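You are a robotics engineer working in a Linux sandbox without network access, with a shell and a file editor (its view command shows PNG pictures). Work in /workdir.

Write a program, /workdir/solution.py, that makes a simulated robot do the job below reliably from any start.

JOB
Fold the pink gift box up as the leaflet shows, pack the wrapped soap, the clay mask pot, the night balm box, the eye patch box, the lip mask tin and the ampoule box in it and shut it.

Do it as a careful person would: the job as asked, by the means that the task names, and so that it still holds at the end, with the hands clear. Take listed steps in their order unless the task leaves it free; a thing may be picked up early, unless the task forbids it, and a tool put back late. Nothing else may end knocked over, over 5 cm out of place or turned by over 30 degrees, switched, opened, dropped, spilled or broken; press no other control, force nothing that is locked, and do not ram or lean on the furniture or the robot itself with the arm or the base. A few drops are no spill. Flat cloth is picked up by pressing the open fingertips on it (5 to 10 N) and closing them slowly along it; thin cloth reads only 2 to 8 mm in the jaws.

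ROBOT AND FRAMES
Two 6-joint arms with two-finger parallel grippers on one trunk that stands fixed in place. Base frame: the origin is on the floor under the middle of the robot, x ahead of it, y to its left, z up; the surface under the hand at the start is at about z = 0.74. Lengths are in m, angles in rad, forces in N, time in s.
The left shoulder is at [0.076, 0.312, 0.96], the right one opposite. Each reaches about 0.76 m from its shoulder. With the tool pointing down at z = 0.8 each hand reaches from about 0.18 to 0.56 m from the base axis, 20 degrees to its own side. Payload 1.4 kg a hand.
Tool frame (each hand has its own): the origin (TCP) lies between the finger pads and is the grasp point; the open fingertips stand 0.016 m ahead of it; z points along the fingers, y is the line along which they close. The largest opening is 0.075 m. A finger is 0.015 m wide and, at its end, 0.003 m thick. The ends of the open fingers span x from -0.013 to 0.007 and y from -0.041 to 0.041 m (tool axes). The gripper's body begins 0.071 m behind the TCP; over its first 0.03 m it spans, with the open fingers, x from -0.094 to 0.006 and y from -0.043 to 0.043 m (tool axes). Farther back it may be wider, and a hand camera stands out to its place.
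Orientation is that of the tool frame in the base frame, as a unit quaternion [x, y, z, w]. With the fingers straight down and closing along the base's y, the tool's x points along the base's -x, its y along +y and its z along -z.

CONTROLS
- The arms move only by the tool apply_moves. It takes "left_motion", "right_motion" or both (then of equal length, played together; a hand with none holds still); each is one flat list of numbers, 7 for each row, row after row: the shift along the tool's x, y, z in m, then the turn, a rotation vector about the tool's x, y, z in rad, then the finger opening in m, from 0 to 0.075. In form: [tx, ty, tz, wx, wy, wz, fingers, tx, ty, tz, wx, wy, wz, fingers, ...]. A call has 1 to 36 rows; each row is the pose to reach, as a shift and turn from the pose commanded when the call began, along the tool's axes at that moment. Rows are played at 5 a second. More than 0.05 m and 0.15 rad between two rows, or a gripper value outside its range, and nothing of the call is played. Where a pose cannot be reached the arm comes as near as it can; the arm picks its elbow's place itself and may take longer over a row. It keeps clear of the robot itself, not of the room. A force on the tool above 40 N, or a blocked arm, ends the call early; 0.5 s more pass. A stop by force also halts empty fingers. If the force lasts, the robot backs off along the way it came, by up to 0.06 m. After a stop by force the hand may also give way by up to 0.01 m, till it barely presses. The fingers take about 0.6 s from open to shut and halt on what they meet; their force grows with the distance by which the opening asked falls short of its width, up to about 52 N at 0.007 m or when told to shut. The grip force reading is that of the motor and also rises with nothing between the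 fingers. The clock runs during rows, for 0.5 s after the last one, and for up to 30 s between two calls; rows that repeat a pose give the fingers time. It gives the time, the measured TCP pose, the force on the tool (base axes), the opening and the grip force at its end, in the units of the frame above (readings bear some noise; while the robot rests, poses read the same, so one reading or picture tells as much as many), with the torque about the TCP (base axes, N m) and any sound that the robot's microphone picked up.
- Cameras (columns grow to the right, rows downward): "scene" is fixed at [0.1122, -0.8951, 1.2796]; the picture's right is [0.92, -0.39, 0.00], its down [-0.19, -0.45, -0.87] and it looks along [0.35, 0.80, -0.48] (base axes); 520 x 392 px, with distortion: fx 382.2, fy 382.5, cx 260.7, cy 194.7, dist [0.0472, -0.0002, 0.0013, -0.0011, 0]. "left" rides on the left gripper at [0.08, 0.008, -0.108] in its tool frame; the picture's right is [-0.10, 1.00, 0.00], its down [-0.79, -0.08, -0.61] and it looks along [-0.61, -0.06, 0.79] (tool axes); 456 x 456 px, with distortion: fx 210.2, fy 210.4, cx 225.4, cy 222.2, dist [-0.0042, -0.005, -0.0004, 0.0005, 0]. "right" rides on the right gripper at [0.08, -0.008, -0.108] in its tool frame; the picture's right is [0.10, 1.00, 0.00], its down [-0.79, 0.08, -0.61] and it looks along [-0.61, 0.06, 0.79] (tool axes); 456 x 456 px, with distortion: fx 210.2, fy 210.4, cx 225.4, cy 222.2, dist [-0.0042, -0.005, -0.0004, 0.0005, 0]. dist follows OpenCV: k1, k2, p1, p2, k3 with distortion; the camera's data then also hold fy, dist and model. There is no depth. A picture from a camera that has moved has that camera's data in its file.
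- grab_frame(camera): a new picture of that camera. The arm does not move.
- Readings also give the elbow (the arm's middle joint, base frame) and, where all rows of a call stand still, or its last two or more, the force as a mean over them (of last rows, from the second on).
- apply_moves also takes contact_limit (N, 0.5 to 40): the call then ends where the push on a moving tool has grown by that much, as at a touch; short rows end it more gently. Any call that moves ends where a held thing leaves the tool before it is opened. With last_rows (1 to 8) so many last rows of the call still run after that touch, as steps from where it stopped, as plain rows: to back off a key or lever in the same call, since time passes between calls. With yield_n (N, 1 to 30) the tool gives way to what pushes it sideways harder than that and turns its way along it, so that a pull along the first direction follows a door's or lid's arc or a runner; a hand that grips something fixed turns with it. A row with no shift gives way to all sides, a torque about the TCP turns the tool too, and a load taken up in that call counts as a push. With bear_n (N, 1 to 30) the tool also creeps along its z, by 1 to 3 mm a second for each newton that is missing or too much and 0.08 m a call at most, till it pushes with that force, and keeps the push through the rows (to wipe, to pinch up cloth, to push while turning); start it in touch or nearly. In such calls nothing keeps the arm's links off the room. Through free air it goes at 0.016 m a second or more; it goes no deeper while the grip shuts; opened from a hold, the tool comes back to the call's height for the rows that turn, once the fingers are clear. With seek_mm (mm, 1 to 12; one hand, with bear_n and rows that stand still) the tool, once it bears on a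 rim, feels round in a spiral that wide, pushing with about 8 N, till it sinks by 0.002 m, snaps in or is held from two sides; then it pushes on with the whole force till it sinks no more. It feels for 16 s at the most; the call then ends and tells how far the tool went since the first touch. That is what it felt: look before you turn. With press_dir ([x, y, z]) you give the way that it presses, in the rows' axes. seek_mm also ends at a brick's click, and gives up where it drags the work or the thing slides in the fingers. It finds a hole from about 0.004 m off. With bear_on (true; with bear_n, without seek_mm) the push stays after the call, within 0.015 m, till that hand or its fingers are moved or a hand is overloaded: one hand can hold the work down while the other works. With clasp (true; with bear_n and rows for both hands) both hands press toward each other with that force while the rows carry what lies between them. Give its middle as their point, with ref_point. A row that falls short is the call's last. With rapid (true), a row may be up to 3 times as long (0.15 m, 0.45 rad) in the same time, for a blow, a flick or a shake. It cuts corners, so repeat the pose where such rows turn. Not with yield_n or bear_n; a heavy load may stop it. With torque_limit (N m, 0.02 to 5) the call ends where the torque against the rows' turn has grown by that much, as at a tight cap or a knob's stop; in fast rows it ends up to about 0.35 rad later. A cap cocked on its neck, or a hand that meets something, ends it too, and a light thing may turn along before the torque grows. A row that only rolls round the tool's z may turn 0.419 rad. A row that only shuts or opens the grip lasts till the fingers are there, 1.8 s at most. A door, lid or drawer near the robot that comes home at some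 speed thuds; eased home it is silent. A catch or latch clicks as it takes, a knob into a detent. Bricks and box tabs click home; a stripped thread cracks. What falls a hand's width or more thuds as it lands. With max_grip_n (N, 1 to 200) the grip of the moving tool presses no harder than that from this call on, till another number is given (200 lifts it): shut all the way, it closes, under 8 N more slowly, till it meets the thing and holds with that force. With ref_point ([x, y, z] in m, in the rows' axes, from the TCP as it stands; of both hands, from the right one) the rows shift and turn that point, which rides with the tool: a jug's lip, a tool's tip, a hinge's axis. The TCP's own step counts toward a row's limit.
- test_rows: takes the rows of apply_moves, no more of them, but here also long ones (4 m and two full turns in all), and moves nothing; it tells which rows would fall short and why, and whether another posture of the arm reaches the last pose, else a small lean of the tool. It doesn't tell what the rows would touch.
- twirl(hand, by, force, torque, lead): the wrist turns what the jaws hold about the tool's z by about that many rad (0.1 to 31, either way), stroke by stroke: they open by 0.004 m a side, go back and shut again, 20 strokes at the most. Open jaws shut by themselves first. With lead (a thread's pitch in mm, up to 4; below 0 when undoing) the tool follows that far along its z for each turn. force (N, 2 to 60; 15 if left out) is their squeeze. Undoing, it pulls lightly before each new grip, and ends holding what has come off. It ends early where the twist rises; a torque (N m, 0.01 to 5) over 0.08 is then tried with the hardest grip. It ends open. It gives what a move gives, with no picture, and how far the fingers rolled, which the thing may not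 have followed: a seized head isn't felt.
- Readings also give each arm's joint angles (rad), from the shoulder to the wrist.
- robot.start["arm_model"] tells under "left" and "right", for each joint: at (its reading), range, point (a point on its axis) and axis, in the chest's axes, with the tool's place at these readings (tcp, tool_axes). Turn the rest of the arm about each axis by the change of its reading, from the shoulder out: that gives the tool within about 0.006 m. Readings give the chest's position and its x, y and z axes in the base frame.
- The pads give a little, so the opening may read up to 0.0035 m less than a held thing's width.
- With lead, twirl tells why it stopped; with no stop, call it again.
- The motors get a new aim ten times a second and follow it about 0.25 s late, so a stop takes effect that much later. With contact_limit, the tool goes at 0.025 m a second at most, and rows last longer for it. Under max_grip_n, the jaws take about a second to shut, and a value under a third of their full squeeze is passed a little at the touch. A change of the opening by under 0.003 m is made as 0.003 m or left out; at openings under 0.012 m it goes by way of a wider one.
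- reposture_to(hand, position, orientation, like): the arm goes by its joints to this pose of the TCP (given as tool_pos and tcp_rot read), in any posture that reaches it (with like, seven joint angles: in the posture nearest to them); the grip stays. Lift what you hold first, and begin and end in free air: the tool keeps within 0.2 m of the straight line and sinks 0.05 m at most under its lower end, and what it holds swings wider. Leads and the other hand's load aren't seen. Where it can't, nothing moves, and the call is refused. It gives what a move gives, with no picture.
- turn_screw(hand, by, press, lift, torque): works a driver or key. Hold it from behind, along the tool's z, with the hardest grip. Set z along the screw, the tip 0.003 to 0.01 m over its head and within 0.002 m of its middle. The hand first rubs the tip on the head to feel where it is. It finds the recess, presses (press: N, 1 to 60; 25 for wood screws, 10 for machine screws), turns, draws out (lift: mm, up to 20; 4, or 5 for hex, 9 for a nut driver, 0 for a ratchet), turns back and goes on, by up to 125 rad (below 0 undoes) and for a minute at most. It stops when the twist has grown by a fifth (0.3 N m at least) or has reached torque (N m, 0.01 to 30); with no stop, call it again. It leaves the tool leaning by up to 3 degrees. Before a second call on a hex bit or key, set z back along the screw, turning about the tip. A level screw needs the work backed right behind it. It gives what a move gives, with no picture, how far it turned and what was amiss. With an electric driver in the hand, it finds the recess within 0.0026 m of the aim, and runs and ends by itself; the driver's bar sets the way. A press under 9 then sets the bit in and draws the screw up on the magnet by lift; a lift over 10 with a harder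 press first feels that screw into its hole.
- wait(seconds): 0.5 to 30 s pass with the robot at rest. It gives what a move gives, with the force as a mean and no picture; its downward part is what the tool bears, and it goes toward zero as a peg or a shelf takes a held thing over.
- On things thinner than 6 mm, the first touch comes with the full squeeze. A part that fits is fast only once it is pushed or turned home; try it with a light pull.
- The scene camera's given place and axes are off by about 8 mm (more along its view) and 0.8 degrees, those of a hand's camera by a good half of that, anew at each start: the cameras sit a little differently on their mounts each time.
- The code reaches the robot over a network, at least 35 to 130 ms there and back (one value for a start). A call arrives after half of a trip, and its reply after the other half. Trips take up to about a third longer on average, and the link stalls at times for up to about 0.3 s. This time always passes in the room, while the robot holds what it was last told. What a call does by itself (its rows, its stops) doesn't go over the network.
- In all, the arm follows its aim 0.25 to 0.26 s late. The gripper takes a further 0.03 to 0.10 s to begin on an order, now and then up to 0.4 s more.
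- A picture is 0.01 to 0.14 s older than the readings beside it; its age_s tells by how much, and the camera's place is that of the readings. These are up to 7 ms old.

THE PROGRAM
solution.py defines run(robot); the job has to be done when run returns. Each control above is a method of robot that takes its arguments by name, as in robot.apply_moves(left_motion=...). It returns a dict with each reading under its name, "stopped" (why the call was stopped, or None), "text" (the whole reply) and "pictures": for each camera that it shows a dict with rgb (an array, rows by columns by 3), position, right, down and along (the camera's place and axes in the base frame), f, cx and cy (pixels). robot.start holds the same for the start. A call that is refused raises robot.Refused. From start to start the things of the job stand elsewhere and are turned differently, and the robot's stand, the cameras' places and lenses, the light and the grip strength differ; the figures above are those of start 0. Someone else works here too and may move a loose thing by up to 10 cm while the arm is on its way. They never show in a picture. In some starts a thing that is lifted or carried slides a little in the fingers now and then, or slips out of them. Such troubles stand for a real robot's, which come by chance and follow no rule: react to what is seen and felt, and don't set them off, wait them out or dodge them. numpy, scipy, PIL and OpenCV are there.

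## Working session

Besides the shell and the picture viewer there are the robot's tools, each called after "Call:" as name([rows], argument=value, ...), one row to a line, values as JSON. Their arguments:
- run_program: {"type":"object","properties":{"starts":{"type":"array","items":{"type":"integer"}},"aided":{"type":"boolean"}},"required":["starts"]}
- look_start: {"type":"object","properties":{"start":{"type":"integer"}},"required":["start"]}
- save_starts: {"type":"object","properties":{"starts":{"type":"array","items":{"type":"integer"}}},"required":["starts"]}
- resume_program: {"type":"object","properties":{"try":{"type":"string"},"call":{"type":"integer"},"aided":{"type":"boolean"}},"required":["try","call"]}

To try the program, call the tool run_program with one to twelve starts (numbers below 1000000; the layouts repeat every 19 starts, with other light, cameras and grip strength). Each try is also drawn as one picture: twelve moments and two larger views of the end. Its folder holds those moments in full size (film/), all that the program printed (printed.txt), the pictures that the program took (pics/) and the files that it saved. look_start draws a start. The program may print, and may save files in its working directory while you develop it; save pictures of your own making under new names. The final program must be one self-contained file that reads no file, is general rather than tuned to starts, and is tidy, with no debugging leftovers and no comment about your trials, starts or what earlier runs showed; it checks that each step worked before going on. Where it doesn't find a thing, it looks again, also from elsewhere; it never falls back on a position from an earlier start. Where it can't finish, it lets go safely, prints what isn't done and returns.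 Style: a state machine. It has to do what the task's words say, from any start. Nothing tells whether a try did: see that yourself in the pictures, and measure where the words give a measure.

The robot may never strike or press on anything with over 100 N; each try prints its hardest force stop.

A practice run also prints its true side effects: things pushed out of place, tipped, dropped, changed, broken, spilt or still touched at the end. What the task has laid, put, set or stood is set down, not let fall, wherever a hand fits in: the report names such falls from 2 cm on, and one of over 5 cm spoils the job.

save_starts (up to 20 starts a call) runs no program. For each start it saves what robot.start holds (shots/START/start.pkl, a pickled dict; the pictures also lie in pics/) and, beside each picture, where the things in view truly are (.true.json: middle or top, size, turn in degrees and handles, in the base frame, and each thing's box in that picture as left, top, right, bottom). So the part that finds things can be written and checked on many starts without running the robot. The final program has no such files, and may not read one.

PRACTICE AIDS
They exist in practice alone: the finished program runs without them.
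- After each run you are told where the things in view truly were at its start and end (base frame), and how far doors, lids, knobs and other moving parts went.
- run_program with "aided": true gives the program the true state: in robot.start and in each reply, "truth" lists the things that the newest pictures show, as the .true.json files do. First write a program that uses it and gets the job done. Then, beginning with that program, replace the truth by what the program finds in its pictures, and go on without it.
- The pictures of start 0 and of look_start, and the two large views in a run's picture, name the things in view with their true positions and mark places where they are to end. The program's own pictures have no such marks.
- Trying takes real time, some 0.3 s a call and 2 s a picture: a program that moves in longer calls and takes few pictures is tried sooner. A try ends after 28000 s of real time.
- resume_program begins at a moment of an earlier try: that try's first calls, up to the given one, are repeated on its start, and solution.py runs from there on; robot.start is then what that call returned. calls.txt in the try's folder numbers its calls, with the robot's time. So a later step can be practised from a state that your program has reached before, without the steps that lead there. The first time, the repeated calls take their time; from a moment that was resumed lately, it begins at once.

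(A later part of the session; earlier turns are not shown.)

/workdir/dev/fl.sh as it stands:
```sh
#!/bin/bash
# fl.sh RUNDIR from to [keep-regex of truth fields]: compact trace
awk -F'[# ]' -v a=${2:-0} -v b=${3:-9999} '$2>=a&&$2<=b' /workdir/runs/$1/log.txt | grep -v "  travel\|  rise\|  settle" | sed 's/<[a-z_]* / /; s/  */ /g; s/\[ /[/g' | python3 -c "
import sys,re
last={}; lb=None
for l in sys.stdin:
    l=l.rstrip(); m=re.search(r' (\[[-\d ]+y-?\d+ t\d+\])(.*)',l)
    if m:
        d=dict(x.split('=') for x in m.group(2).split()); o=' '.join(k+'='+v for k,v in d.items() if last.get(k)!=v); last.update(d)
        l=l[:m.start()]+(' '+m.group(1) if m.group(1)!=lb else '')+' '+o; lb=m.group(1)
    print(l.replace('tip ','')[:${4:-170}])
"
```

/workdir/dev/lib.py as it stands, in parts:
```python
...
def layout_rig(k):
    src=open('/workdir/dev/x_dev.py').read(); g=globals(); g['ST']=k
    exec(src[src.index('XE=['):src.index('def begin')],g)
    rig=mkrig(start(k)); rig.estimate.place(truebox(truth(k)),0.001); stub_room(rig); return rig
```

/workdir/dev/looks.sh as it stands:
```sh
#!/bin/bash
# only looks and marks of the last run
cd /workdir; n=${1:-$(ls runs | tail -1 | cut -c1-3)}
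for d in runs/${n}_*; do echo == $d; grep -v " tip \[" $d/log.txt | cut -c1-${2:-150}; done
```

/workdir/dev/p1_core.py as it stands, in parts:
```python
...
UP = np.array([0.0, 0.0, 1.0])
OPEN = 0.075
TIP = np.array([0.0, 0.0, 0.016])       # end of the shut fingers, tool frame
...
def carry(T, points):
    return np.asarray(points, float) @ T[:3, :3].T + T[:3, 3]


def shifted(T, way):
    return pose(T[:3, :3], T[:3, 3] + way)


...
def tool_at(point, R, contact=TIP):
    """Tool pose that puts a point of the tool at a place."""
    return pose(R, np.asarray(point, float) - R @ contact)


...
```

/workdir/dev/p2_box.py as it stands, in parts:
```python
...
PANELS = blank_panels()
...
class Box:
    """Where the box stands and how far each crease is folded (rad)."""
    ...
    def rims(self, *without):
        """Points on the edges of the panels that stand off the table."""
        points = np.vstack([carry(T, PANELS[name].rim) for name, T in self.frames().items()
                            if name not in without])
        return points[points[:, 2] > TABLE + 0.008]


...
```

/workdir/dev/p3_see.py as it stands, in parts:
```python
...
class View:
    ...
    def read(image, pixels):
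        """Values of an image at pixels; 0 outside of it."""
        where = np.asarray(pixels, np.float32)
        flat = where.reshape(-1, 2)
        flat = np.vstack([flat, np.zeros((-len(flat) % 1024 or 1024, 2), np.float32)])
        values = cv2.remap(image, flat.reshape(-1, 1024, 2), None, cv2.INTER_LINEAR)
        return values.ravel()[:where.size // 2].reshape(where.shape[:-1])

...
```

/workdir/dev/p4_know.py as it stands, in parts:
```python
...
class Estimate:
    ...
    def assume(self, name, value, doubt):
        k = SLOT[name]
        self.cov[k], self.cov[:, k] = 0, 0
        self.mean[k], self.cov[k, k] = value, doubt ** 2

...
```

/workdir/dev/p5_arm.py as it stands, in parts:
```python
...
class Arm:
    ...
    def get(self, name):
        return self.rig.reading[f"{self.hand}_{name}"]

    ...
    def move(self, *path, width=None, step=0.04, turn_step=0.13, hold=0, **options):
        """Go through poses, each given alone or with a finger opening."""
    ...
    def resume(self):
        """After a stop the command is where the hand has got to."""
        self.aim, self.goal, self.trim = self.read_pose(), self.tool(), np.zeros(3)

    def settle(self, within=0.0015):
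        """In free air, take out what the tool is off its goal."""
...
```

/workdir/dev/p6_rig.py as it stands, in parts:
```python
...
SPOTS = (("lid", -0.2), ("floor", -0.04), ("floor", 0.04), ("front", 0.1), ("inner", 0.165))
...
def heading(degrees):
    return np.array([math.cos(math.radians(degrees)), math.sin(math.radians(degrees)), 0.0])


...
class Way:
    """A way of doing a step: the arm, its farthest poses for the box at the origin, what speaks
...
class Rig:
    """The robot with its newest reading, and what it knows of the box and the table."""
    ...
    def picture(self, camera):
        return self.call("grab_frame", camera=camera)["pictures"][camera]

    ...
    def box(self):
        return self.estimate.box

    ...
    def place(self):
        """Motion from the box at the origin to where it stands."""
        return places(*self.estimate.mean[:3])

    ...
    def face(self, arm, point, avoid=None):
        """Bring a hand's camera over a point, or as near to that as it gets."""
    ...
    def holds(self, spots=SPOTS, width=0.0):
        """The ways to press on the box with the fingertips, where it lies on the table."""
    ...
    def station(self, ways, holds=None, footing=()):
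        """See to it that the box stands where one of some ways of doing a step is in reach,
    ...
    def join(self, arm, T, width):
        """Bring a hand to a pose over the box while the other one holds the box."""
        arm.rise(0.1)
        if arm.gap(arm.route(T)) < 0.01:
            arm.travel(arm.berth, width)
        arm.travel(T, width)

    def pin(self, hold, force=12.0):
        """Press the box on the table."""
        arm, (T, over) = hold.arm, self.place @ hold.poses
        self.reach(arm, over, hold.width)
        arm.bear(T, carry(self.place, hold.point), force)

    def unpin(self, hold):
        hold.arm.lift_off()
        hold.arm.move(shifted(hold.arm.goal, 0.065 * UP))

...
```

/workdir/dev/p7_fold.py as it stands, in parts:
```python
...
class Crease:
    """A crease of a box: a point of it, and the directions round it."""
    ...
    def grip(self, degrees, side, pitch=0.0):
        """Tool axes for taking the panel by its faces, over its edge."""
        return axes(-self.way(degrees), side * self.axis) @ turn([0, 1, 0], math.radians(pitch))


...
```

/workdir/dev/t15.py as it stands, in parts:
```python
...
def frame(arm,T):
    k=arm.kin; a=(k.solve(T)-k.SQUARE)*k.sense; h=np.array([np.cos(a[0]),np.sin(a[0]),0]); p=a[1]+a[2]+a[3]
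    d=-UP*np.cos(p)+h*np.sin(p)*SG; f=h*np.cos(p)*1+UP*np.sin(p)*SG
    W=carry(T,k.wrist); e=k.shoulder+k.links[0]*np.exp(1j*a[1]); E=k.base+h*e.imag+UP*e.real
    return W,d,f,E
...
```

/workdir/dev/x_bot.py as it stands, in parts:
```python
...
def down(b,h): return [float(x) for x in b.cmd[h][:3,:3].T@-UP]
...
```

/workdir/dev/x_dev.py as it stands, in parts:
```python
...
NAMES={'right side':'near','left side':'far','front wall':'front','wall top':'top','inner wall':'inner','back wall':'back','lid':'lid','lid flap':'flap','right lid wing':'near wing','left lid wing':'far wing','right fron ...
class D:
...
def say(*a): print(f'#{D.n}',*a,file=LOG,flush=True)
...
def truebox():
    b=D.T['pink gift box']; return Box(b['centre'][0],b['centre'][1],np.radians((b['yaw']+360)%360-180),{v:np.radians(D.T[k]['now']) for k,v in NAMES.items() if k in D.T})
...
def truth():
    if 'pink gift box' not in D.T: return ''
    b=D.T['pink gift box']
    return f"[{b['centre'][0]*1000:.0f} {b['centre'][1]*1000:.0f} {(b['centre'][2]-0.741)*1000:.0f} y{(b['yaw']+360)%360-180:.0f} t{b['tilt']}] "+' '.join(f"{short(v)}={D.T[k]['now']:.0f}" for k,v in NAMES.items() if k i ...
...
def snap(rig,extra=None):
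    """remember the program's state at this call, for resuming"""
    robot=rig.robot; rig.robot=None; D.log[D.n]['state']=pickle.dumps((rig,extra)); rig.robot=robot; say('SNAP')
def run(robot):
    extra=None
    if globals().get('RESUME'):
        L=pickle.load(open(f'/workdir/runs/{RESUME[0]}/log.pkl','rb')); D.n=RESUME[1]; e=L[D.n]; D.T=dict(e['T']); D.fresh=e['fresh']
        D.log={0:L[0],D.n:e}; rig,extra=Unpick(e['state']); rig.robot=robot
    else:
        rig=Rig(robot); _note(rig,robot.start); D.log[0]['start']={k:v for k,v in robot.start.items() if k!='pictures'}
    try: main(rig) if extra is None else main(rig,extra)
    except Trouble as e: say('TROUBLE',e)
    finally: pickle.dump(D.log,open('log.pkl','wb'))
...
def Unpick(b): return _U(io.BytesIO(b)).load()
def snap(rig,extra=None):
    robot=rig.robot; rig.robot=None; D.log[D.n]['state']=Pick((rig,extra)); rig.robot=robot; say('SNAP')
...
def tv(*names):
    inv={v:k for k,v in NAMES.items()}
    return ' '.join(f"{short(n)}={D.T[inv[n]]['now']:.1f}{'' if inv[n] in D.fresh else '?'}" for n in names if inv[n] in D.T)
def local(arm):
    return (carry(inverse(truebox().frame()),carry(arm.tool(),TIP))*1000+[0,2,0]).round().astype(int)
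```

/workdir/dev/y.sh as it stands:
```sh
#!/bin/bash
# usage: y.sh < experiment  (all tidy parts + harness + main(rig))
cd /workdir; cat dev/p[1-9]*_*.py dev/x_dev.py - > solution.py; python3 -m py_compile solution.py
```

```bash
cd /workdir; dev/fl.sh 036_start0 0 999 150 | grep -v " bear \| lean "
```

```text
#249 FOLD near back ear
#254 slide r [402 -438 -1] err [1 -22 5] w 74.9 g 0 F [3 -8 17] [405 -449 0 y6 t0] 
#255 slide r [402 -394 0] err [1 -22 4] w 74.9 g 0 F [3 -7 13] [405 -412 0 y6 t0] 
#256 lift_off r [402 -394 11] err [1 -1 -4] w 74.9 g 0 F [2 0 -2] [405 -410 0 y6 t0] 
#260 LOOK good True 0.48 at 0.403 -0.409 6 err [-1.9 2.5 -0.2] near 69/66 far 73/72 fw 3/1? 0.2s
#266 fold_ear r [306 -518 25] err [-2 1 0] w 40.0 g 0 F [0 0 2] nw=1
#267 fold_ear r [310 -518 25] err [-2 0 -1] w 12.2 g 0 F [-4 3 2] near=68 nbe=2
#268 fold_ear r [321 -471 28] err [0 -3 -1] w 3.4 g 2 F [4 -3 -4] [407 -412 1 y6 t0] near=72 back=-1 nbe=146
#269 fold_ear r [321 -471 28] err [0 -3 -1] w 3.4 g 1 F [3 -3 -2] 
#270 fold_ear r [338 -495 31] err [2 -3 -1] w 3.1 g 1 F [-2 2 0] [407 -412 0 y6 t0] near=69 nbe=89
#271 fold_ear r [337 -493 31] err [1 -2 -1] w 25.2 g 0 F [0 2 2] near=68 nbe=80
#272 fold_ear r [342 -497 100] err [6 -6 -2] w 25.2 g 0 F [0 0 -1] 
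#273 lift_off l [328 -252 9] err [0 -1 -5] w 0.0 g 37 F [0 0 -3] 
#274 unpin l [330 -257 78] err [2 -6 -1] w 0.0 g 36 F [0 0 -2] 
#277 LOOK good True 0.45 at 0.407 -0.413 6 err [-0.5 1.5 0.1] near 70/68 far 73/72? flap 3/- fw 3/1? nbe 75/80 0.6s
#277 SNAP
#277 FOLD far back ear
#282 slide r [376 -382 -1] err [16 -19 4] w 74.6 g 0 F [5 -6 15] [384 -388 0 y5 t0] 
#283 lift_off r [375 -383 11] err [0 -1 -4] w 74.9 g 0 F [0 -1 -4] [383 -388 0 y5 t0] 
#287 LOOK good True 0.47 at 0.380 -0.388 4 err [-2.7 2.1 -0.7] near 70/68 far 73/72 flap 3/- fw 3/1? nbe 76/80 0.2s
#295 fold_ear r [493 -493 27] err [-1 2 1] w 39.8 g 0 F [0 0 2] 
#296 fold_ear r [488 -492 23] err [-1 3 -4] w 11.7 g 0 F [8 -2 -2] far=75
#297 fold_ear r [460 -418 29] err [0 0 0] w 3.6 g 2 F [-6 3 0] [384 -389 2 y5 t0] far=77 front=-2 inner=1 fbe=148
#298 fold_ear r [460 -418 29] err [0 0 -1] w 3.4 g 1 F [2 -1 0] 
#299 fold_ear r [442 -459 31] err [0 0 -1] w 3.4 g 2 F [4 -1 0] [384 -390 0 y5 t0] far=73 fbe=90
#300 fold_ear r [441 -460 30] err [-1 0 -2] w 25.5 g 0 F [1 0 0] fbe=81
#301 fold_ear r [444 -460 97] err [2 -1 -5] w 25.5 g 0 F [5 -1 -2] 
#302 lift_off l [368 -223 10] err [0 0 -4] w 0.0 g 36 F [0 0 -4] [384 -389 0 y5 t0] 
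#303 unpin l [371 -228 78] err [4 -5 -1] w 0.0 g 36 F [0 0 -2] 
#306 LOOK good True 0.50 at 0.384 -0.390 4 err [-0.6 0.9 -0.8] near 70/68? far 74/73 flap 3/- fw 4/1? nbe 75/80? fbe 80/81 0.5s
#306 SNAP
#306 FOLD far front ear
#314 fold_ear r [478 -266 28] err [0 1 2] w 40.0 g 0 F [0 -1 2] 
#315 fold_ear r [476 -266 27] err [0 2 0] w 12.0 g 0 F [1 0 0] 
#316 fold_ear r [458 -348 29] err [-2 1 -2] w 4.2 g 0 F [1 0 -1] [385 -391 1 y5 t0] far=72 ffe=145
#317 fold_ear r [458 -348 29] err [-1 1 -2] w 4.2 g 1 F [1 -1 -1] ffe=146
#318 fold_ear r [440 -311 35] err [2 -1 -1] w 3.9 g 0 F [-6 0 1] [385 -391 0 y5 t0] far=70 ffe=82
#319 fold_ear r [437 -309 34] err [-1 1 -1] w 25.0 g 0 F [5 0 0] ffe=80
#320 fold_ear r [441 -309 100] err [4 1 -5] w 25.0 g 0 F [2 0 -2] 
#321 lift_off l [314 -230 14] err [2 -1 -2] w 0.0 g 36 F [2 -7 -3] 
#322 unpin l [315 -233 79] err [3 -4 -1] w 0.0 g 35 F [-1 -1 -2] 
#325 LOOK good True 0.44 at 0.384 -0.392 4 err [-1.5 1.4 -0.8] near 70/68 far 71/70 flap 3/- fw 4/1? ffe 84/80 nbe 76/80? fbe 81/81 0.5s
#325 SNAP
#325 FOLD near front ear
#332 slide r [388 -320 0] err [-2 -17 3] w 74.9 g 0 F [0 -6 13] [387 -336 0 y6 t0] near=67 ffe=79
#333 slide r [393 -250 0] err [-2 -16 2] w 74.9 g 0 F [-2 -6 14] [389 -288 0 y7 t0] fbe=80
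#334 slide r [398 -181 0] err [-2 -16 2] w 74.9 g 0 F [-4 -6 10] [391 -240 0 y8 t0] ffe=58
#335 lift_off r [399 -182 10] err [1 -1 -5] w 74.9 g 0 F [1 0 -4] [391 -239 0 y8 t0] ffe=63
#339 LOOK BAD True 0.50 at 0.390 -0.239 8 err [-1.6 1.6 -0.2] near 70/67 far 71/70 fw 4/1? ffe 83/63 nbe 76/80? fbe 81/80 0.2s
#346 fold_ear r [270 -157 23] err [-2 0 -2] w 39.8 g 0 F [0 0 2] nbe=79
#347 fold_ear r [276 -155 24] err [-1 2 -2] w 12.2 g 0 F [-5 -2 1] near=72 nfe=3
#348 fold_ear r [296 -205 26] err [-2 -1 -3] w 3.9 g 1 F [2 1 -2] [393 -239 1 y9 t1] near=73 nfe=145
#349 fold_ear r [296 -205 26] err [-2 -1 -3] w 3.9 g 1 F [0 0 -2] 
#350 fold_ear r [307 -176 30] err [0 2 -1] w 3.6 g 0 F [-3 -2 0] [393 -239 1 y9 t0] near=75 nfe=83
#351 fold_ear r [307 -176 31] err [0 2 -1] w 24.7 g 0 F [-1 -1 0] near=68 nfe=80
#352 fold_ear r [314 -172 98] err [7 5 -4] w 24.7 g 0 F [0 0 -2] 
#353 lift_off l [427 -69 12] err [-1 -1 -3] w 0.0 g 36 F [3 -2 -4] [393 -239 0 y9 t0] front=-1
#354 unpin l [431 -71 78] err [4 -4 -2] w 0.0 g 35 F [0 0 -1] 
#357 LOOK good True 0.56 at 0.392 -0.240 8 err [-1. 0.6 -0.6] near 70/68 far 71/70 fw 3/1? nfe 79/80 ffe 63/63 nbe 77/79 fbe 80/80? 0.5s
#357 SNAP
#361 touch r [366 -90 11] err [1 -1 0] w 74.9 g 0 F [1 0 3] [394 -240 0 y8 t0] ffe=62
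#362 touch r [365 -90 2] err [-1 -2 2] w 74.9 g 0 F [2 -1 4] [401 -240 0 y7 t0] far=81 ffe=61
#363 touch r [365 -90 1] err [-1 -1 3] w 74.9 g 0 F [-4 -3 9] [402 -240 0 y7 t0] far=82
#364 touch r [365 -90 0] err [-1 -1 4] w 74.9 g 0 F [-2 -2 11] far=83
#365 press r [365 -91 -1] err [-8 0 13] w 74.6 g 0 F [3 1 22] 
#366 bite r [364 -90 -2] err [-9 1 13] w 61.6 g 9 F [3 2 22] [400 -236 0 y6 t0] far=73 nfe=79 ffe=63
#367 press r [363 -92 1] err [-7 -2 13] w 61.6 g 8 F [3 2 23] top=3 inner=4 ffe=68
#368 press r [365 -96 10] err [-6 9 18] w 49.1 g 0 F [1 0 7] top=1 ffe=84
#368 STOP stopped in row 2 (right hand): the held thing left the tool; the commanded pose is now the measured one
#369 back_out l [262 379 199] err [0 0 0] w 20.0 g 0 F [1 1 -1] 
#370 back_out r [364 -91 14] err [-1 5 4] w 69.2 g 0 F [2 1 3] [400 -238 0 y6 t0] ffe=87
#371 back_out r [370 -99 52] err [1 2 -7] w 69.4 g 0 F [0 1 -2] [400 -239 0 y6 t0] ffe=80
#372 back_out r [370 -99 103] err [2 3 -6] w 69.4 g 0 F [0 1 -3] 
#377 LOOK BAD True 0.53 at 0.398 -0.239 6 err [-1.9 1.8 -0.1] near 70/68 far 72/73 fw 3/1? nfe 79/79 ffe 63/80 nbe 77/79 fbe 80/80? 0.6s
#379 touch r [389 -88 11] err [-2 -1 -1] w 74.9 g 0 F [0 1 3] 
#382 touch r [389 -88 1] err [-2 -1 1] w 74.9 g 0 F [0 0 3] 
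#383 touch r [389 -88 1] err [-2 -1 2] w 74.9 g 0 F [-2 -1 6] 
#384 touch r [389 -89 0] err [-2 -2 4] w 74.9 g 0 F [-2 -1 10] 
#385 press r [387 -92 -3] err [5 2 9] w 74.9 g 0 F [2 2 27] 
#386 bite r [388 -91 -2] err [6 3 10] w 63.7 g 16 F [-1 3 25] [400 -236 0 y6 t0] 
#387 press r [387 -91 1] err [8 2 10] w 63.7 g 5 F [1 2 26] top=4
#388 press r [387 -93 8] err [8 16 14] w 60.6 g 10 F [2 2 24] top=12 inner=13 ffe=83
#389 press r [392 -100 15] err [10 22 23] w 48.6 g 0 F [0 -1 6] [407 -242 0 y8 t0] far=77 inner=4 ffe=103
#389 STOP stopped in row 2 (right hand): the held thing left the tool; the commanded pose is now the measured one
#390 back_out l [261 380 200] err [0 0 0] w 74.9 g 0 F [0 -1 0] 
#391 back_out r [392 -93 22] err [0 7 6] w 68.4 g 0 F [-1 1 4] far=78 ffe=110
#392 back_out r [391 -108 58] err [2 2 -5] w 68.6 g 0 F [-2 0 -2] [407 -244 0 y8 t0] far=73 ffe=80
#393 back_out r [392 -108 108] err [3 2 -5] w 68.6 g 0 F [1 1 -3] 
#398 LOOK good True 0.56 at 0.405 -0.244 8 err [-2.6 1.9 -0.1] near 68/68 far 74/73 inner 4/4 fw 3/1? nfe 79/79 ffe 81/80 nbe 79/79 fbe 80/80? 0.7s
#400 touch r [377 -95 10] err [-3 -3 -2] w 74.6 g 0 F [-1 0 2] 
#403 touch r [378 -93 2] err [-1 -1 2] w 74.6 g 0 F [0 0 2] 
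#404 touch r [379 -93 1] err [-1 -1 3] w 74.6 g 0 F [-3 -2 6] 
#405 touch r [379 -92 1] err [-1 0 4] w 74.6 g 0 F [-3 -2 8] 
#406 press r [379 -96 -2] err [-8 -1 13] w 74.4 g 0 F [1 3 25] 
#407 bite r [378 -96 -2] err [-8 -2 13] w 62.9 g 11 F [2 3 23] [406 -241 0 y8 t0] 
#408 press r [378 -96 1] err [-7 0 13] w 60.6 g 14 F [3 4 25] top=3 inner=11
#409 press r [378 -97 8] err [-7 13 17] w 56.7 g 10 F [4 4 22] top=10 inner=21 ffe=87
#410 press r [379 -100 14] err [-7 24 26] w 53.8 g 7 F [2 6 20] far=70 top=12 inner=34 ffe=114
#411 press r [379 -102 22] err [-7 33 39] w 48.1 g 0 F [-1 1 4] [406 -245 0 y8 t0] far=63 top=8 inner=48 ffe=120
#411 STOP stopped in row 2 (right hand): the held thing left the tool; the commanded pose is now the measured one
#412 back_out l [260 380 200] err [0 0 0] w 74.9 g 0 F [1 0 0] [406 -246 0 y8 t0] inner=46 ffe=117
#413 back_out r [379 -97 28] err [0 5 6] w 67.3 g 0 F [-5 2 8] inner=22 ffe=127
#414 back_out r [385 -115 60] err [2 1 -7] w 67.9 g 0 F [0 1 -2] [414 -258 0 y4 t0] ffe=102
#415 back_out r [386 -115 109] err [2 1 -8] w 67.9 g 0 F [0 0 -1] far=64 ffe=80
#420 LOOK good True 0.53 at 0.411 -0.259 4 err [-3.1 1.4 -0.3] near 69/68 far 73/64 inner 18/22 fw 3/1? nfe 79/79 ffe 81/80 nbe 79/79 fbe 80/80? 0.7s
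#422 take r [398 -92 35] err [-2 -3 -2] w 43.9 g 0 F [-2 -3 1] 
#425 take r [398 -93 13] err [-2 -1 2] w 43.9 g 0 F [-1 0 2] 
#426 take r [400 -90 9] err [1 -5 6] w 14.6 g 18 F [-4 -3 8] [414 -257 0 y4 t0] inner=21
#427 take r [401 -91 8] err [1 -6 5] w 14.6 g 11 F [1 2 9] 
#428 swing r [401 -148 38] err [-2 -4 1] w 1.3 g 30 F [-4 -1 3] [409 -262 0 y3 t0] front=1 top=9 inner=105
#429 swing r [401 -112 38] err [0 5 1] w 1.3 g 30 F [-4 -2 3] [415 -251 0 y5 t0] inner=73
#430 swing r [400 -114 38] err [-1 3 2] w 40.3 g 0 F [0 0 1] [414 -255 0 y4 t0] top=1 inner=53
#431 swing r [403 -103 70] err [2 2 -5] w 40.3 g 0 F [0 0 -2] 
#435 LOOK good True 0.46 at 0.412 -0.254 4 err [-2.1 2.6 0.2] near 69/68 far 71/64 inner 55/53 fw 3/1? nfe 79/79 ffe 81/80 nbe 79/79? fbe 80/80 0.7s
#435 SNAP
```

```bash
cd /workdir
cat >> dev/p8_wall.py <<'E'


class Straddle:
    """The open hand over the front wall: the outer finger raises the wall and backs it, and the
    inner one folds the inner wall down. Places are given as (outward, up) from the crease."""
    RIDGE = np.array([-0.002, 0.054])

    def __init__(self, box, side, pitch):
        self.crease, self.side, self.pitch = Crease(box, "front", 0.018 * side), side, pitch
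        self.start = float(((box.rims() - self.crease.point) @ self.crease.out).max()) + 0.012

    def pose(self, outer, lean, width):
        point = self.crease.point + outer[0] * self.crease.out + outer[1] * UP
        return tool_at(point, self.crease.grip(90 - lean, self.side, self.pitch),
                       [0.0015, -self.side * width / 2, TIP[2]]), width

    def raising(self):
        return [self.pose((s, z), lean, OPEN) for s, z, lean in (
            (self.start, 0.1, 15), (self.start, 0.022, 15), (0.06, 0.022, 15), (0.04, 0.022, 20),
            (0.02, 0.03, 30), (0.008, 0.04, 38), (0.0, 0.043, 40))]

    def tucking(self, degrees):
        """With the inner fingertip on the inner wall, when that hangs by so many degrees."""
        inner = self.RIDGE - 0.036 * heading(degrees)[:2]
        outer = np.array([0.001, np.interp(degrees, [-40, 0, 30, 90], [0.043, 0.038, 0.03, 0.018])])
        return self.pose(outer, math.degrees(math.atan2(inner[1] - outer[1], outer[0] - inner[0])),
                         float(np.linalg.norm(inner - outer)))

    def poses(self):
        return [T for T, _ in self.raising()[:2] + self.raising()[-1:]
                + [self.tucking(degrees) for degrees in (-40, 30, 80)]] + [
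                    shifted(self.tucking(80)[0], 0.07 * UP)]
E
dev/y.sh <<'E'
RESUME=('036_start0',435)
def main(rig,extra):
    kinds=[(side,pitch) for side in (1,-1) for pitch in (0,12,-12)]
    way,hold=rig.station([Way(arm,Straddle(rig.model,*k).poses(),0.2*abs(k[1]),kind=k) for k in kinds for arm in rig.arms.values()],rig.holds(SPOTS[:2]),[[0,0.08,0]])
    arm=way.arm; S=Straddle(rig.box,*way.kind); say('WAY',arm.hand,way.kind,hold.point); snap(rig,1)
    def show(): say('S',local(arm),f"w {arm.get('gripper_width')*1000:.0f} g {arm.get('grip_force'):.0f}",np.round(arm.get('force')),tv('front','top','inner','near','far','near front ear','far front ear'))
    R=S.raising(); rig.pin(hold,14); rig.join(arm,R[0][0],OPEN)
    arm.move(R[1],step=0.02,hold=1); arm.settle(0.003); show()
    for r in R[2:]: arm.move(r,step=0.012); show()
    arm.settle(0.002); show()
    for d in (-40,-25,-10,0,10,20,35,50,65,75,85,90):
        arm.move(S.tucking(d),step=0.008,max_grip_n=30); show()
    arm.move(width=0,hold=3); show()
    arm.move(width=0.03,hold=2,max_grip_n=200); show()
    arm.move(shifted(arm.goal,0.07*UP)); show(); rig.unpin(hold)
    rig.face(rig.right,carry(rig.box.frame(),[0,0.05,0])); rig.picture('right'); snap(rig,1)
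E
```

```text
(no output)
```

Call:
resume_program(try="036_start0", call=435, aided=true)

```text
start 0: the program ran to its end; ended at 749 s after 47 calls; force stops 0; side effects: none; picture: runs/037_start0/film.png
truly, at the start (base frame, m): pink gift box middle [0.423, -0.202, 0.741], turned -176.0 degrees; wrapped soap middle [0.517, 0.177, 0.755], turned -103.0 degrees; pink gift box inside top [0.423, -0.203, 0.742], turned -176.0 degrees; clay mask pot middle [0.505, 0.088, 0.755], turned -86.0 degrees; night balm box middle [0.585, 0.077, 0.755], turned -104.0 degrees; eye patch box middle [0.438, 0.188, 0.754], turned -94.0 degrees; lip mask tin middle [0.426, 0.099, 0.753], turned -107.0 degrees; ampoule box middle [0.597, 0.166, 0.753], turned -95.0 degrees; pink gift box right front ear middle [0.294, -0.11, 0.741], turned to -0.0 degrees (shut 90.0, open 0.0); pink gift box inner wall middle [0.411, -0.045, 0.741], turned to -0.0 degrees (shut 90.0, open 0.0); pink gift box wall top middle [0.414, -0.073, 0.741], turned to -0.0 degrees (shut 90.0, open 0.0); pink gift box front wall middle [0.416, -0.101, 0.741], turned to -0.0 degrees (shut 90.0, open 0.0); pink gift box right side middle [0.301, -0.211, 0.741], turned to 0.0 degrees (shut 90.0, open 0.0); pink gift box right back ear middle [0.309, -0.31, 0.741], turned to 0.0 degrees (shut 90.0, open 0.0); pink gift box left front ear middle [0.537, -0.092, 0.741], turned to -0.0 degrees (shut 90.0, open 0.0); pink gift box back wall middle [0.43, -0.302, 0.741], turned to -0.0 degrees (shut 90.0, open 0.0)
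truly, at the end (base frame, m): pink gift box middle [0.346, -0.17, 0.741], turned -167.0 degrees; wrapped soap middle [0.517, 0.177, 0.755], turned -103.0 degrees; pink gift box inside top [0.346, -0.171, 0.742], turned -167.0 degrees; clay mask pot middle [0.505, 0.088, 0.755], turned -86.0 degrees; night balm box middle [0.585, 0.077, 0.755], turned -104.0 degrees; eye patch box middle [0.438, 0.188, 0.754], turned -94.0 degrees; lip mask tin middle [0.426, 0.099, 0.753], turned -107.0 degrees; ampoule box middle [0.597, 0.166, 0.753], turned -95.0 degrees; pink gift box left front ear middle [0.407, -0.076, 0.777], turned to 78.9 degrees (shut 90.0, open 0.0); pink gift box right front ear middle [0.247, -0.105, 0.775], turned to 62.7 degrees (shut 90.0, open 0.0); pink gift box right side middle [0.243, -0.194, 0.765], turned to 68.1 degrees (shut 90.0, open 0.0); pink gift box front wall middle [0.323, -0.072, 0.741], turned to 0.2 degrees (shut 90.0, open 0.0); pink gift box left side middle [0.45, -0.146, 0.765], turned to 64.3 degrees (shut 90.0, open 0.0); pink gift box inner wall middle [0.314, -0.032, 0.765], turned to 66.4 degrees (shut 90.0, open 0.0); pink gift box right back ear middle [0.285, -0.264, 0.775], turned to 78.7 degrees (shut 90.0, open 0.0); pink gift box left back ear middle [0.444, -0.226, 0.776], turned to 79.8 degrees (shut 90.0, open 0.0)
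truly, parts that move: pink gift box right front ear turns from 90 (shut) to 0 (open) degrees: -0 at the start, -0.1 to 145.1 on the way, 62.7 at the end; pink gift box inner wall turns from 90 (shut) to 0 (open) degrees: -0 at the start, -0.2 to 125.4 on the way, 66.4 at the end; pink gift box wall top turns from 90 (shut) to 0 (open) degrees: -0 at the start, -0.5 to 11.9 on the way, 0.1 at the end; pink gift box front wall turns from 90 (shut) to 0 (open) degrees: -0 at the start, -1.8 to 4.8 on the way, 0.2 at the end; pink gift box right side turns from 90 (shut) to 0 (open) degrees: 0 at the start, 0 to 75.1 on the way, 68.1 at the end; pink gift box right back ear turns from 90 (shut) to 0 (open) degrees: 0 at the start, 0 to 146.2 on the way, 78.7 at the end; pink gift box left front ear turns from 90 (shut) to 0 (open) degrees: -0 at the start, -1.4 to 145.6 on the way, 78.9 at the end; pink gift box back wall turns from 90 (shut) to 0 (open) degrees: -0 at the start, -0.8 to 0.1 on the way, -0 at the end
```

```bash
cd /workdir; dev/looks.sh 037; cat runs/037_start0/printed.txt | tail
```

```text
== runs/037_start0
#447 LOOK good True 0.47 at 0.343 -0.171 13 err [-3.5  1.3 -0.1] near 69/67 far 70/64 inner 55/53? fw 3/1? nfe 79/78 ffe 81/79 nbe 79/79 fbe 80/80 0.2
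#447 WAY left (1, 12) [ 0.    -0.2    0.741]
#447 SNAP
#453 S [ 13 139  32] w 75 g 0 [0. 0. 3.] front=0.0 top=0.8 inner=52.3 near=67.4? far=64.3? nfe=78.5 ffe=78.9
#454 S [ 14 106  32] w 75 g 1 [-4.  6.  2.] front=-0.0 top=4.5 inner=80.0 near=67.4? far=64.3? nfe=78.5 ffe=78.9
#455 S [14 96 31] w 75 g 1 [-1.  4.  3.] front=0.3 top=8.1 inner=101.6 near=67.4? far=64.3? nfe=78.5 ffe=78.9
#456 S [14 86 36] w 75 g 1 [ 1. -1. -2.] front=4.8 top=10.3 inner=125.4 near=67.4? far=64.3? nfe=78.5 ffe=78.9
#457 S [14 63 57] w 75 g 0 [ 2. -4. -3.] front=0.4 top=0.3 inner=115.9 near=67.4? far=64.3? nfe=78.5 ffe=78.9
#458 S [13 51 64] w 75 g 0 [0. 1. 0.] front=0.2 top=0.1 inner=66.4 near=67.4? far=64.3? nfe=78.5 ffe=78.9
#460 S [14 47 69] w 75 g 0 [ 1. -2.  0.] front=0.2 top=0.1? inner=66.4 near=67.4? far=64.3? nfe=78.5 ffe=78.9
#461 S [13 63 60] w 46 g 0 [ 1. -1.  2.] front=0.2 top=0.1 inner=66.4 near=67.4? far=64.3? nfe=78.5 ffe=78.9
#462 S [13 52 63] w 46 g 0 [-0.  3. -1.] front=0.2 top=0.1 inner=66.4 near=67.4? far=64.3? nfe=78.5 ffe=78.9
#463 S [13 56 54] w 43 g 0 [-3.  4.  1.] front=0.2 top=0.1 inner=66.4 near=67.4? far=64.3? nfe=78.5 ffe=78.9
#464 S [13 49 53] w 43 g 0 [-1.  4.  1.] front=0.2 top=0.1 inner=66.4 near=67.4? far=64.3? nfe=78.5 ffe=78.9
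#465 S [12 56 46] w 40 g 0 [-2.  6.  2.] front=0.2 top=0.1 inner=66.4 near=67.4? far=64.3? nfe=78.5 ffe=78.9
#466 S [12 54 41] w 37 g 0 [-2.  5.  2.] front=0.2 top=0.1 inner=66.4 near=67.4? far=64.3? nfe=78.5 ffe=78.9
#467 S [12 56 35] w 33 g 0 [-1.  5.  2.] front=0.2 top=0.1 inner=66.4 near=67.4? far=64.3? nfe=78.5 ffe=78.9
#468 S [12 62 30] w 28 g 0 [-2.  7.  1.] front=0.2 top=0.1 inner=66.4 near=67.4? far=64.3? nfe=78.5 ffe=78.9
#469 S [12 66 24] w 18 g 0 [-2.  8.  1.] front=0.2 top=0.1 inner=66.4 near=67.4? far=64.3? nfe=78.5 ffe=78.9
#470 S [12 69 23] w 13 g 0 [ 1. -1.  2.] front=0.2 top=0.1 inner=66.4 near=67.4? far=64.3? nfe=78.5 ffe=78.9
#471 S [12 76 19] w 8 g 0 [ 1. -5. -1.] front=0.2 top=0.1 inner=66.4 near=67.4? far=64.3? nfe=72.3 ffe=78.9
#472 S [12 84 18] w 6 g 0 [ 3. -4. -1.] front=0.2 top=0.1 inner=66.4 near=67.4? far=64.3? nfe=60.0 ffe=78.9
#473 S [14 79 19] w 0 g 39 [ 3. -6. -1.] front=0.2 top=0.1 inner=66.4 near=67.4? far=64.3? nfe=63.9 ffe=78.9
#474 S [14 79 19] w 30 g 0 [ 0. -1.  0.] front=0.2 top=0.1 inner=66.4 near=67.4? far=64.3? nfe=56.9 ffe=78.9
#475 S [15 70 87] w 30 g 0 [-0. -1. -3.] front=0.2 top=0.1? inner=66.4 near=67.4? far=64.3? nfe=62.7 ffe=78.9
#482 SNAP
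```

```bash
cd /workdir
python3 - <<'E'
p='/workdir/dev/x_dev.py'; s=open(p).read()
s=s.replace("""rig,extra=Unpick(e['state']); rig.robot=robot
""","""rig,extra=Unpick(L[RESUME[-1]]['state']); rig.robot=robot
        if len(RESUME)>2:
            rig.reading=dict(e['last']); b=truebox(); c=carry(b.frame(),[0,-0.002,0]); E=rig.estimate; E.place(Box(c[0],c[1],b.yaw),0.003)
            for k,v in NAMES.items():
                if k in D.T: E.assume(v,np.radians(D.T[k]['now']),0.03)
            for h,a in rig.arms.items():
                a.resume(); a.aim=e['aim'][h]; a.width=a.get('gripper_width')
""")
open(p,'w').write(s)
p='/workdir/dev/p8_wall.py'; s=open(p).read()
s=s[:s.index('class Straddle')]+'''class Straddle:
    """A hand at the front wall. Shut, it gets under the inner wall's edge and carries the strip
    up and over. Then the outer finger backs the wall while the inner one folds the rest down.
    Places are given as (outward, up) from the wall's crease."""
    RIDGE = np.array([-0.002, 0.053])

    def __init__(self, box, side, pitch):
        self.crease, self.side, self.pitch = Crease(box, "front", 0.018 * side), side, pitch
        self.wall = math.degrees(box.folds["front"])
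        self.bend = math.degrees(box.folds["top"] + box.folds["inner"])

    def pose(self, inner, lean, width=0.0):
        """With the inner fingertip at a place."""
        point = self.crease.point + inner[0] * self.crease.out + inner[1] * UP
        return tool_at(point, self.crease.grip(90 - lean, self.side, self.pitch),
                       [0.0015, self.side * width / 2, TIP[2]]), width

    def under(self, wall, bend, radius=0.028):
        """A place just under the inner wall."""
        return (0.056 * heading(wall) + radius * heading(wall + bend)
                + 0.004 * heading(wall + bend - 90))[:2]

    def raising(self):
        edge = self.under(self.wall, self.bend, 0.052)
        low = max(edge[1] - 0.022, 0.0045)
        return ([self.pose((edge[0] + s, low + z), 35) for s, z in ((0.012, 0.09), (0.012, 0), (-0.014, 0))]
                + [self.pose(self.under(wall, self.bend + 6), np.interp(wall, [40, 80], [35, 45]))
                   for wall in np.linspace(self.wall + 20, 85, 7)])

    def turning(self):
        return [self.pose(self.under(85, self.bend + 6), 45, 0.045),
                self.pose((-0.02, 0.079), 45, 0.045), self.pose((-0.03, 0.075), 44, 0.043)]

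    def tucking(self, degrees):
        """With the inner fingertip on the inner wall, when that hangs by so many degrees."""
        inner = self.RIDGE - 0.034 * heading(degrees)[:2]
        outer = np.array([0.0, np.interp(degrees, [-30, 0, 30, 90], [0.043, 0.038, 0.03, 0.019])])
        return self.pose(inner, math.degrees(math.atan2(inner[1] - outer[1], outer[0] - inner[0])),
                         float(np.linalg.norm(inner - outer)))

    def poses(self):
        return [T for T, _ in self.raising()[:2] + self.turning()[::2]
                + [self.tucking(degrees) for degrees in (30, 80)]] + [
                    shifted(self.tucking(80)[0], 0.06 * UP)]
'''
open(p,'w').write(s)
E
dev/y.sh <<'E'
RESUME=('036_start0',420,357)
def main(rig,extra):
    kinds=[(side,pitch) for side in (1,-1) for pitch in (0,12,-12)]
    way,hold=rig.station([Way(arm,Straddle(rig.model,*k).poses(),0.2*abs(k[1]),kind=k) for k in kinds for arm in rig.arms.values()],rig.holds(SPOTS[1:2]),[[0,0.08,0]])
    arm=way.arm; S=Straddle(rig.box,*way.kind); say('WAY',arm.hand,way.kind,hold.point); snap(rig,1)
    def show(): say('S',local(arm),f"w {arm.get('gripper_width')*1000:.0f} g {arm.get('grip_force'):.0f}",np.round(arm.get('force')),tv('front','top','inner','near','far','near front ear','far front ear'))
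    R=S.raising(); rig.pin(hold,14); rig.join(arm,R[0][0],0)
    arm.move(shifted(R[1][0],0.008*UP),step=0.02,hold=1); arm.settle(0.002); show()
    for r in R[1:]+S.turning(): arm.move(r,step=0.012); show()
    for d in (-25,-10,0,10,20,35,50,65,75,85,90):
        arm.move(S.tucking(d),step=0.008,max_grip_n=30); show()
    arm.move(width=0,hold=3); show()
    arm.move(width=0.03,hold=2,max_grip_n=200); show()
    arm.move(shifted(arm.goal,0.06*UP)); show(); rig.unpin(hold)
    rig.face(rig.right,carry(rig.box.frame(),[0,0.05,0])); rig.picture('right'); snap(rig,1)
E
cat > dev/t17.py <<'E'
exec(open('/workdir/dev/lib.py').read())
def slide(self,g): print('   slide',(g-self.estimate.mean[:3])*[1000,1000,57.3],'->',g*[1,1,57.3]); self.estimate.mean[:3]=g
Rig.slide=slide
for k in map(int,sys.argv[1:]):
    rig=layout_rig(k); print('layout',k,rig.estimate.mean[:3]*[1,1,57.3])
    for n in PANELS:
        if n in('near','far') or 'ear' in n: rig.estimate.assume(n,np.radians(70),0.01)
    rig.estimate.assume('inner',np.radians(22),0.01)
    kinds=[(side,pitch) for side in (1,-1) for pitch in (0,12,-12)]
    way,hold=rig.station([Way(arm,Straddle(rig.model,*k).poses(),0.2*abs(k[1]),kind=k) for k in kinds for arm in rig.arms.values()],rig.holds(SPOTS[1:2]),[[0,0.08,0]])
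    print('  ',way and (way.arm.hand,way.kind,hold.point))
E
python3 dev/t17.py 0 3 4 15 16
```

```text
layout 0 [ 0.423 -0.202  4.   ]
   None
layout 3 [ 0.382 -0.294 20.001]
   None
layout 4 [  0.374  -0.272 -15.001]
   None
layout 15 [ 0.496 -0.226 -4.   ]
   None
layout 16 [  0.386  -0.267 -21.002]
   None
```

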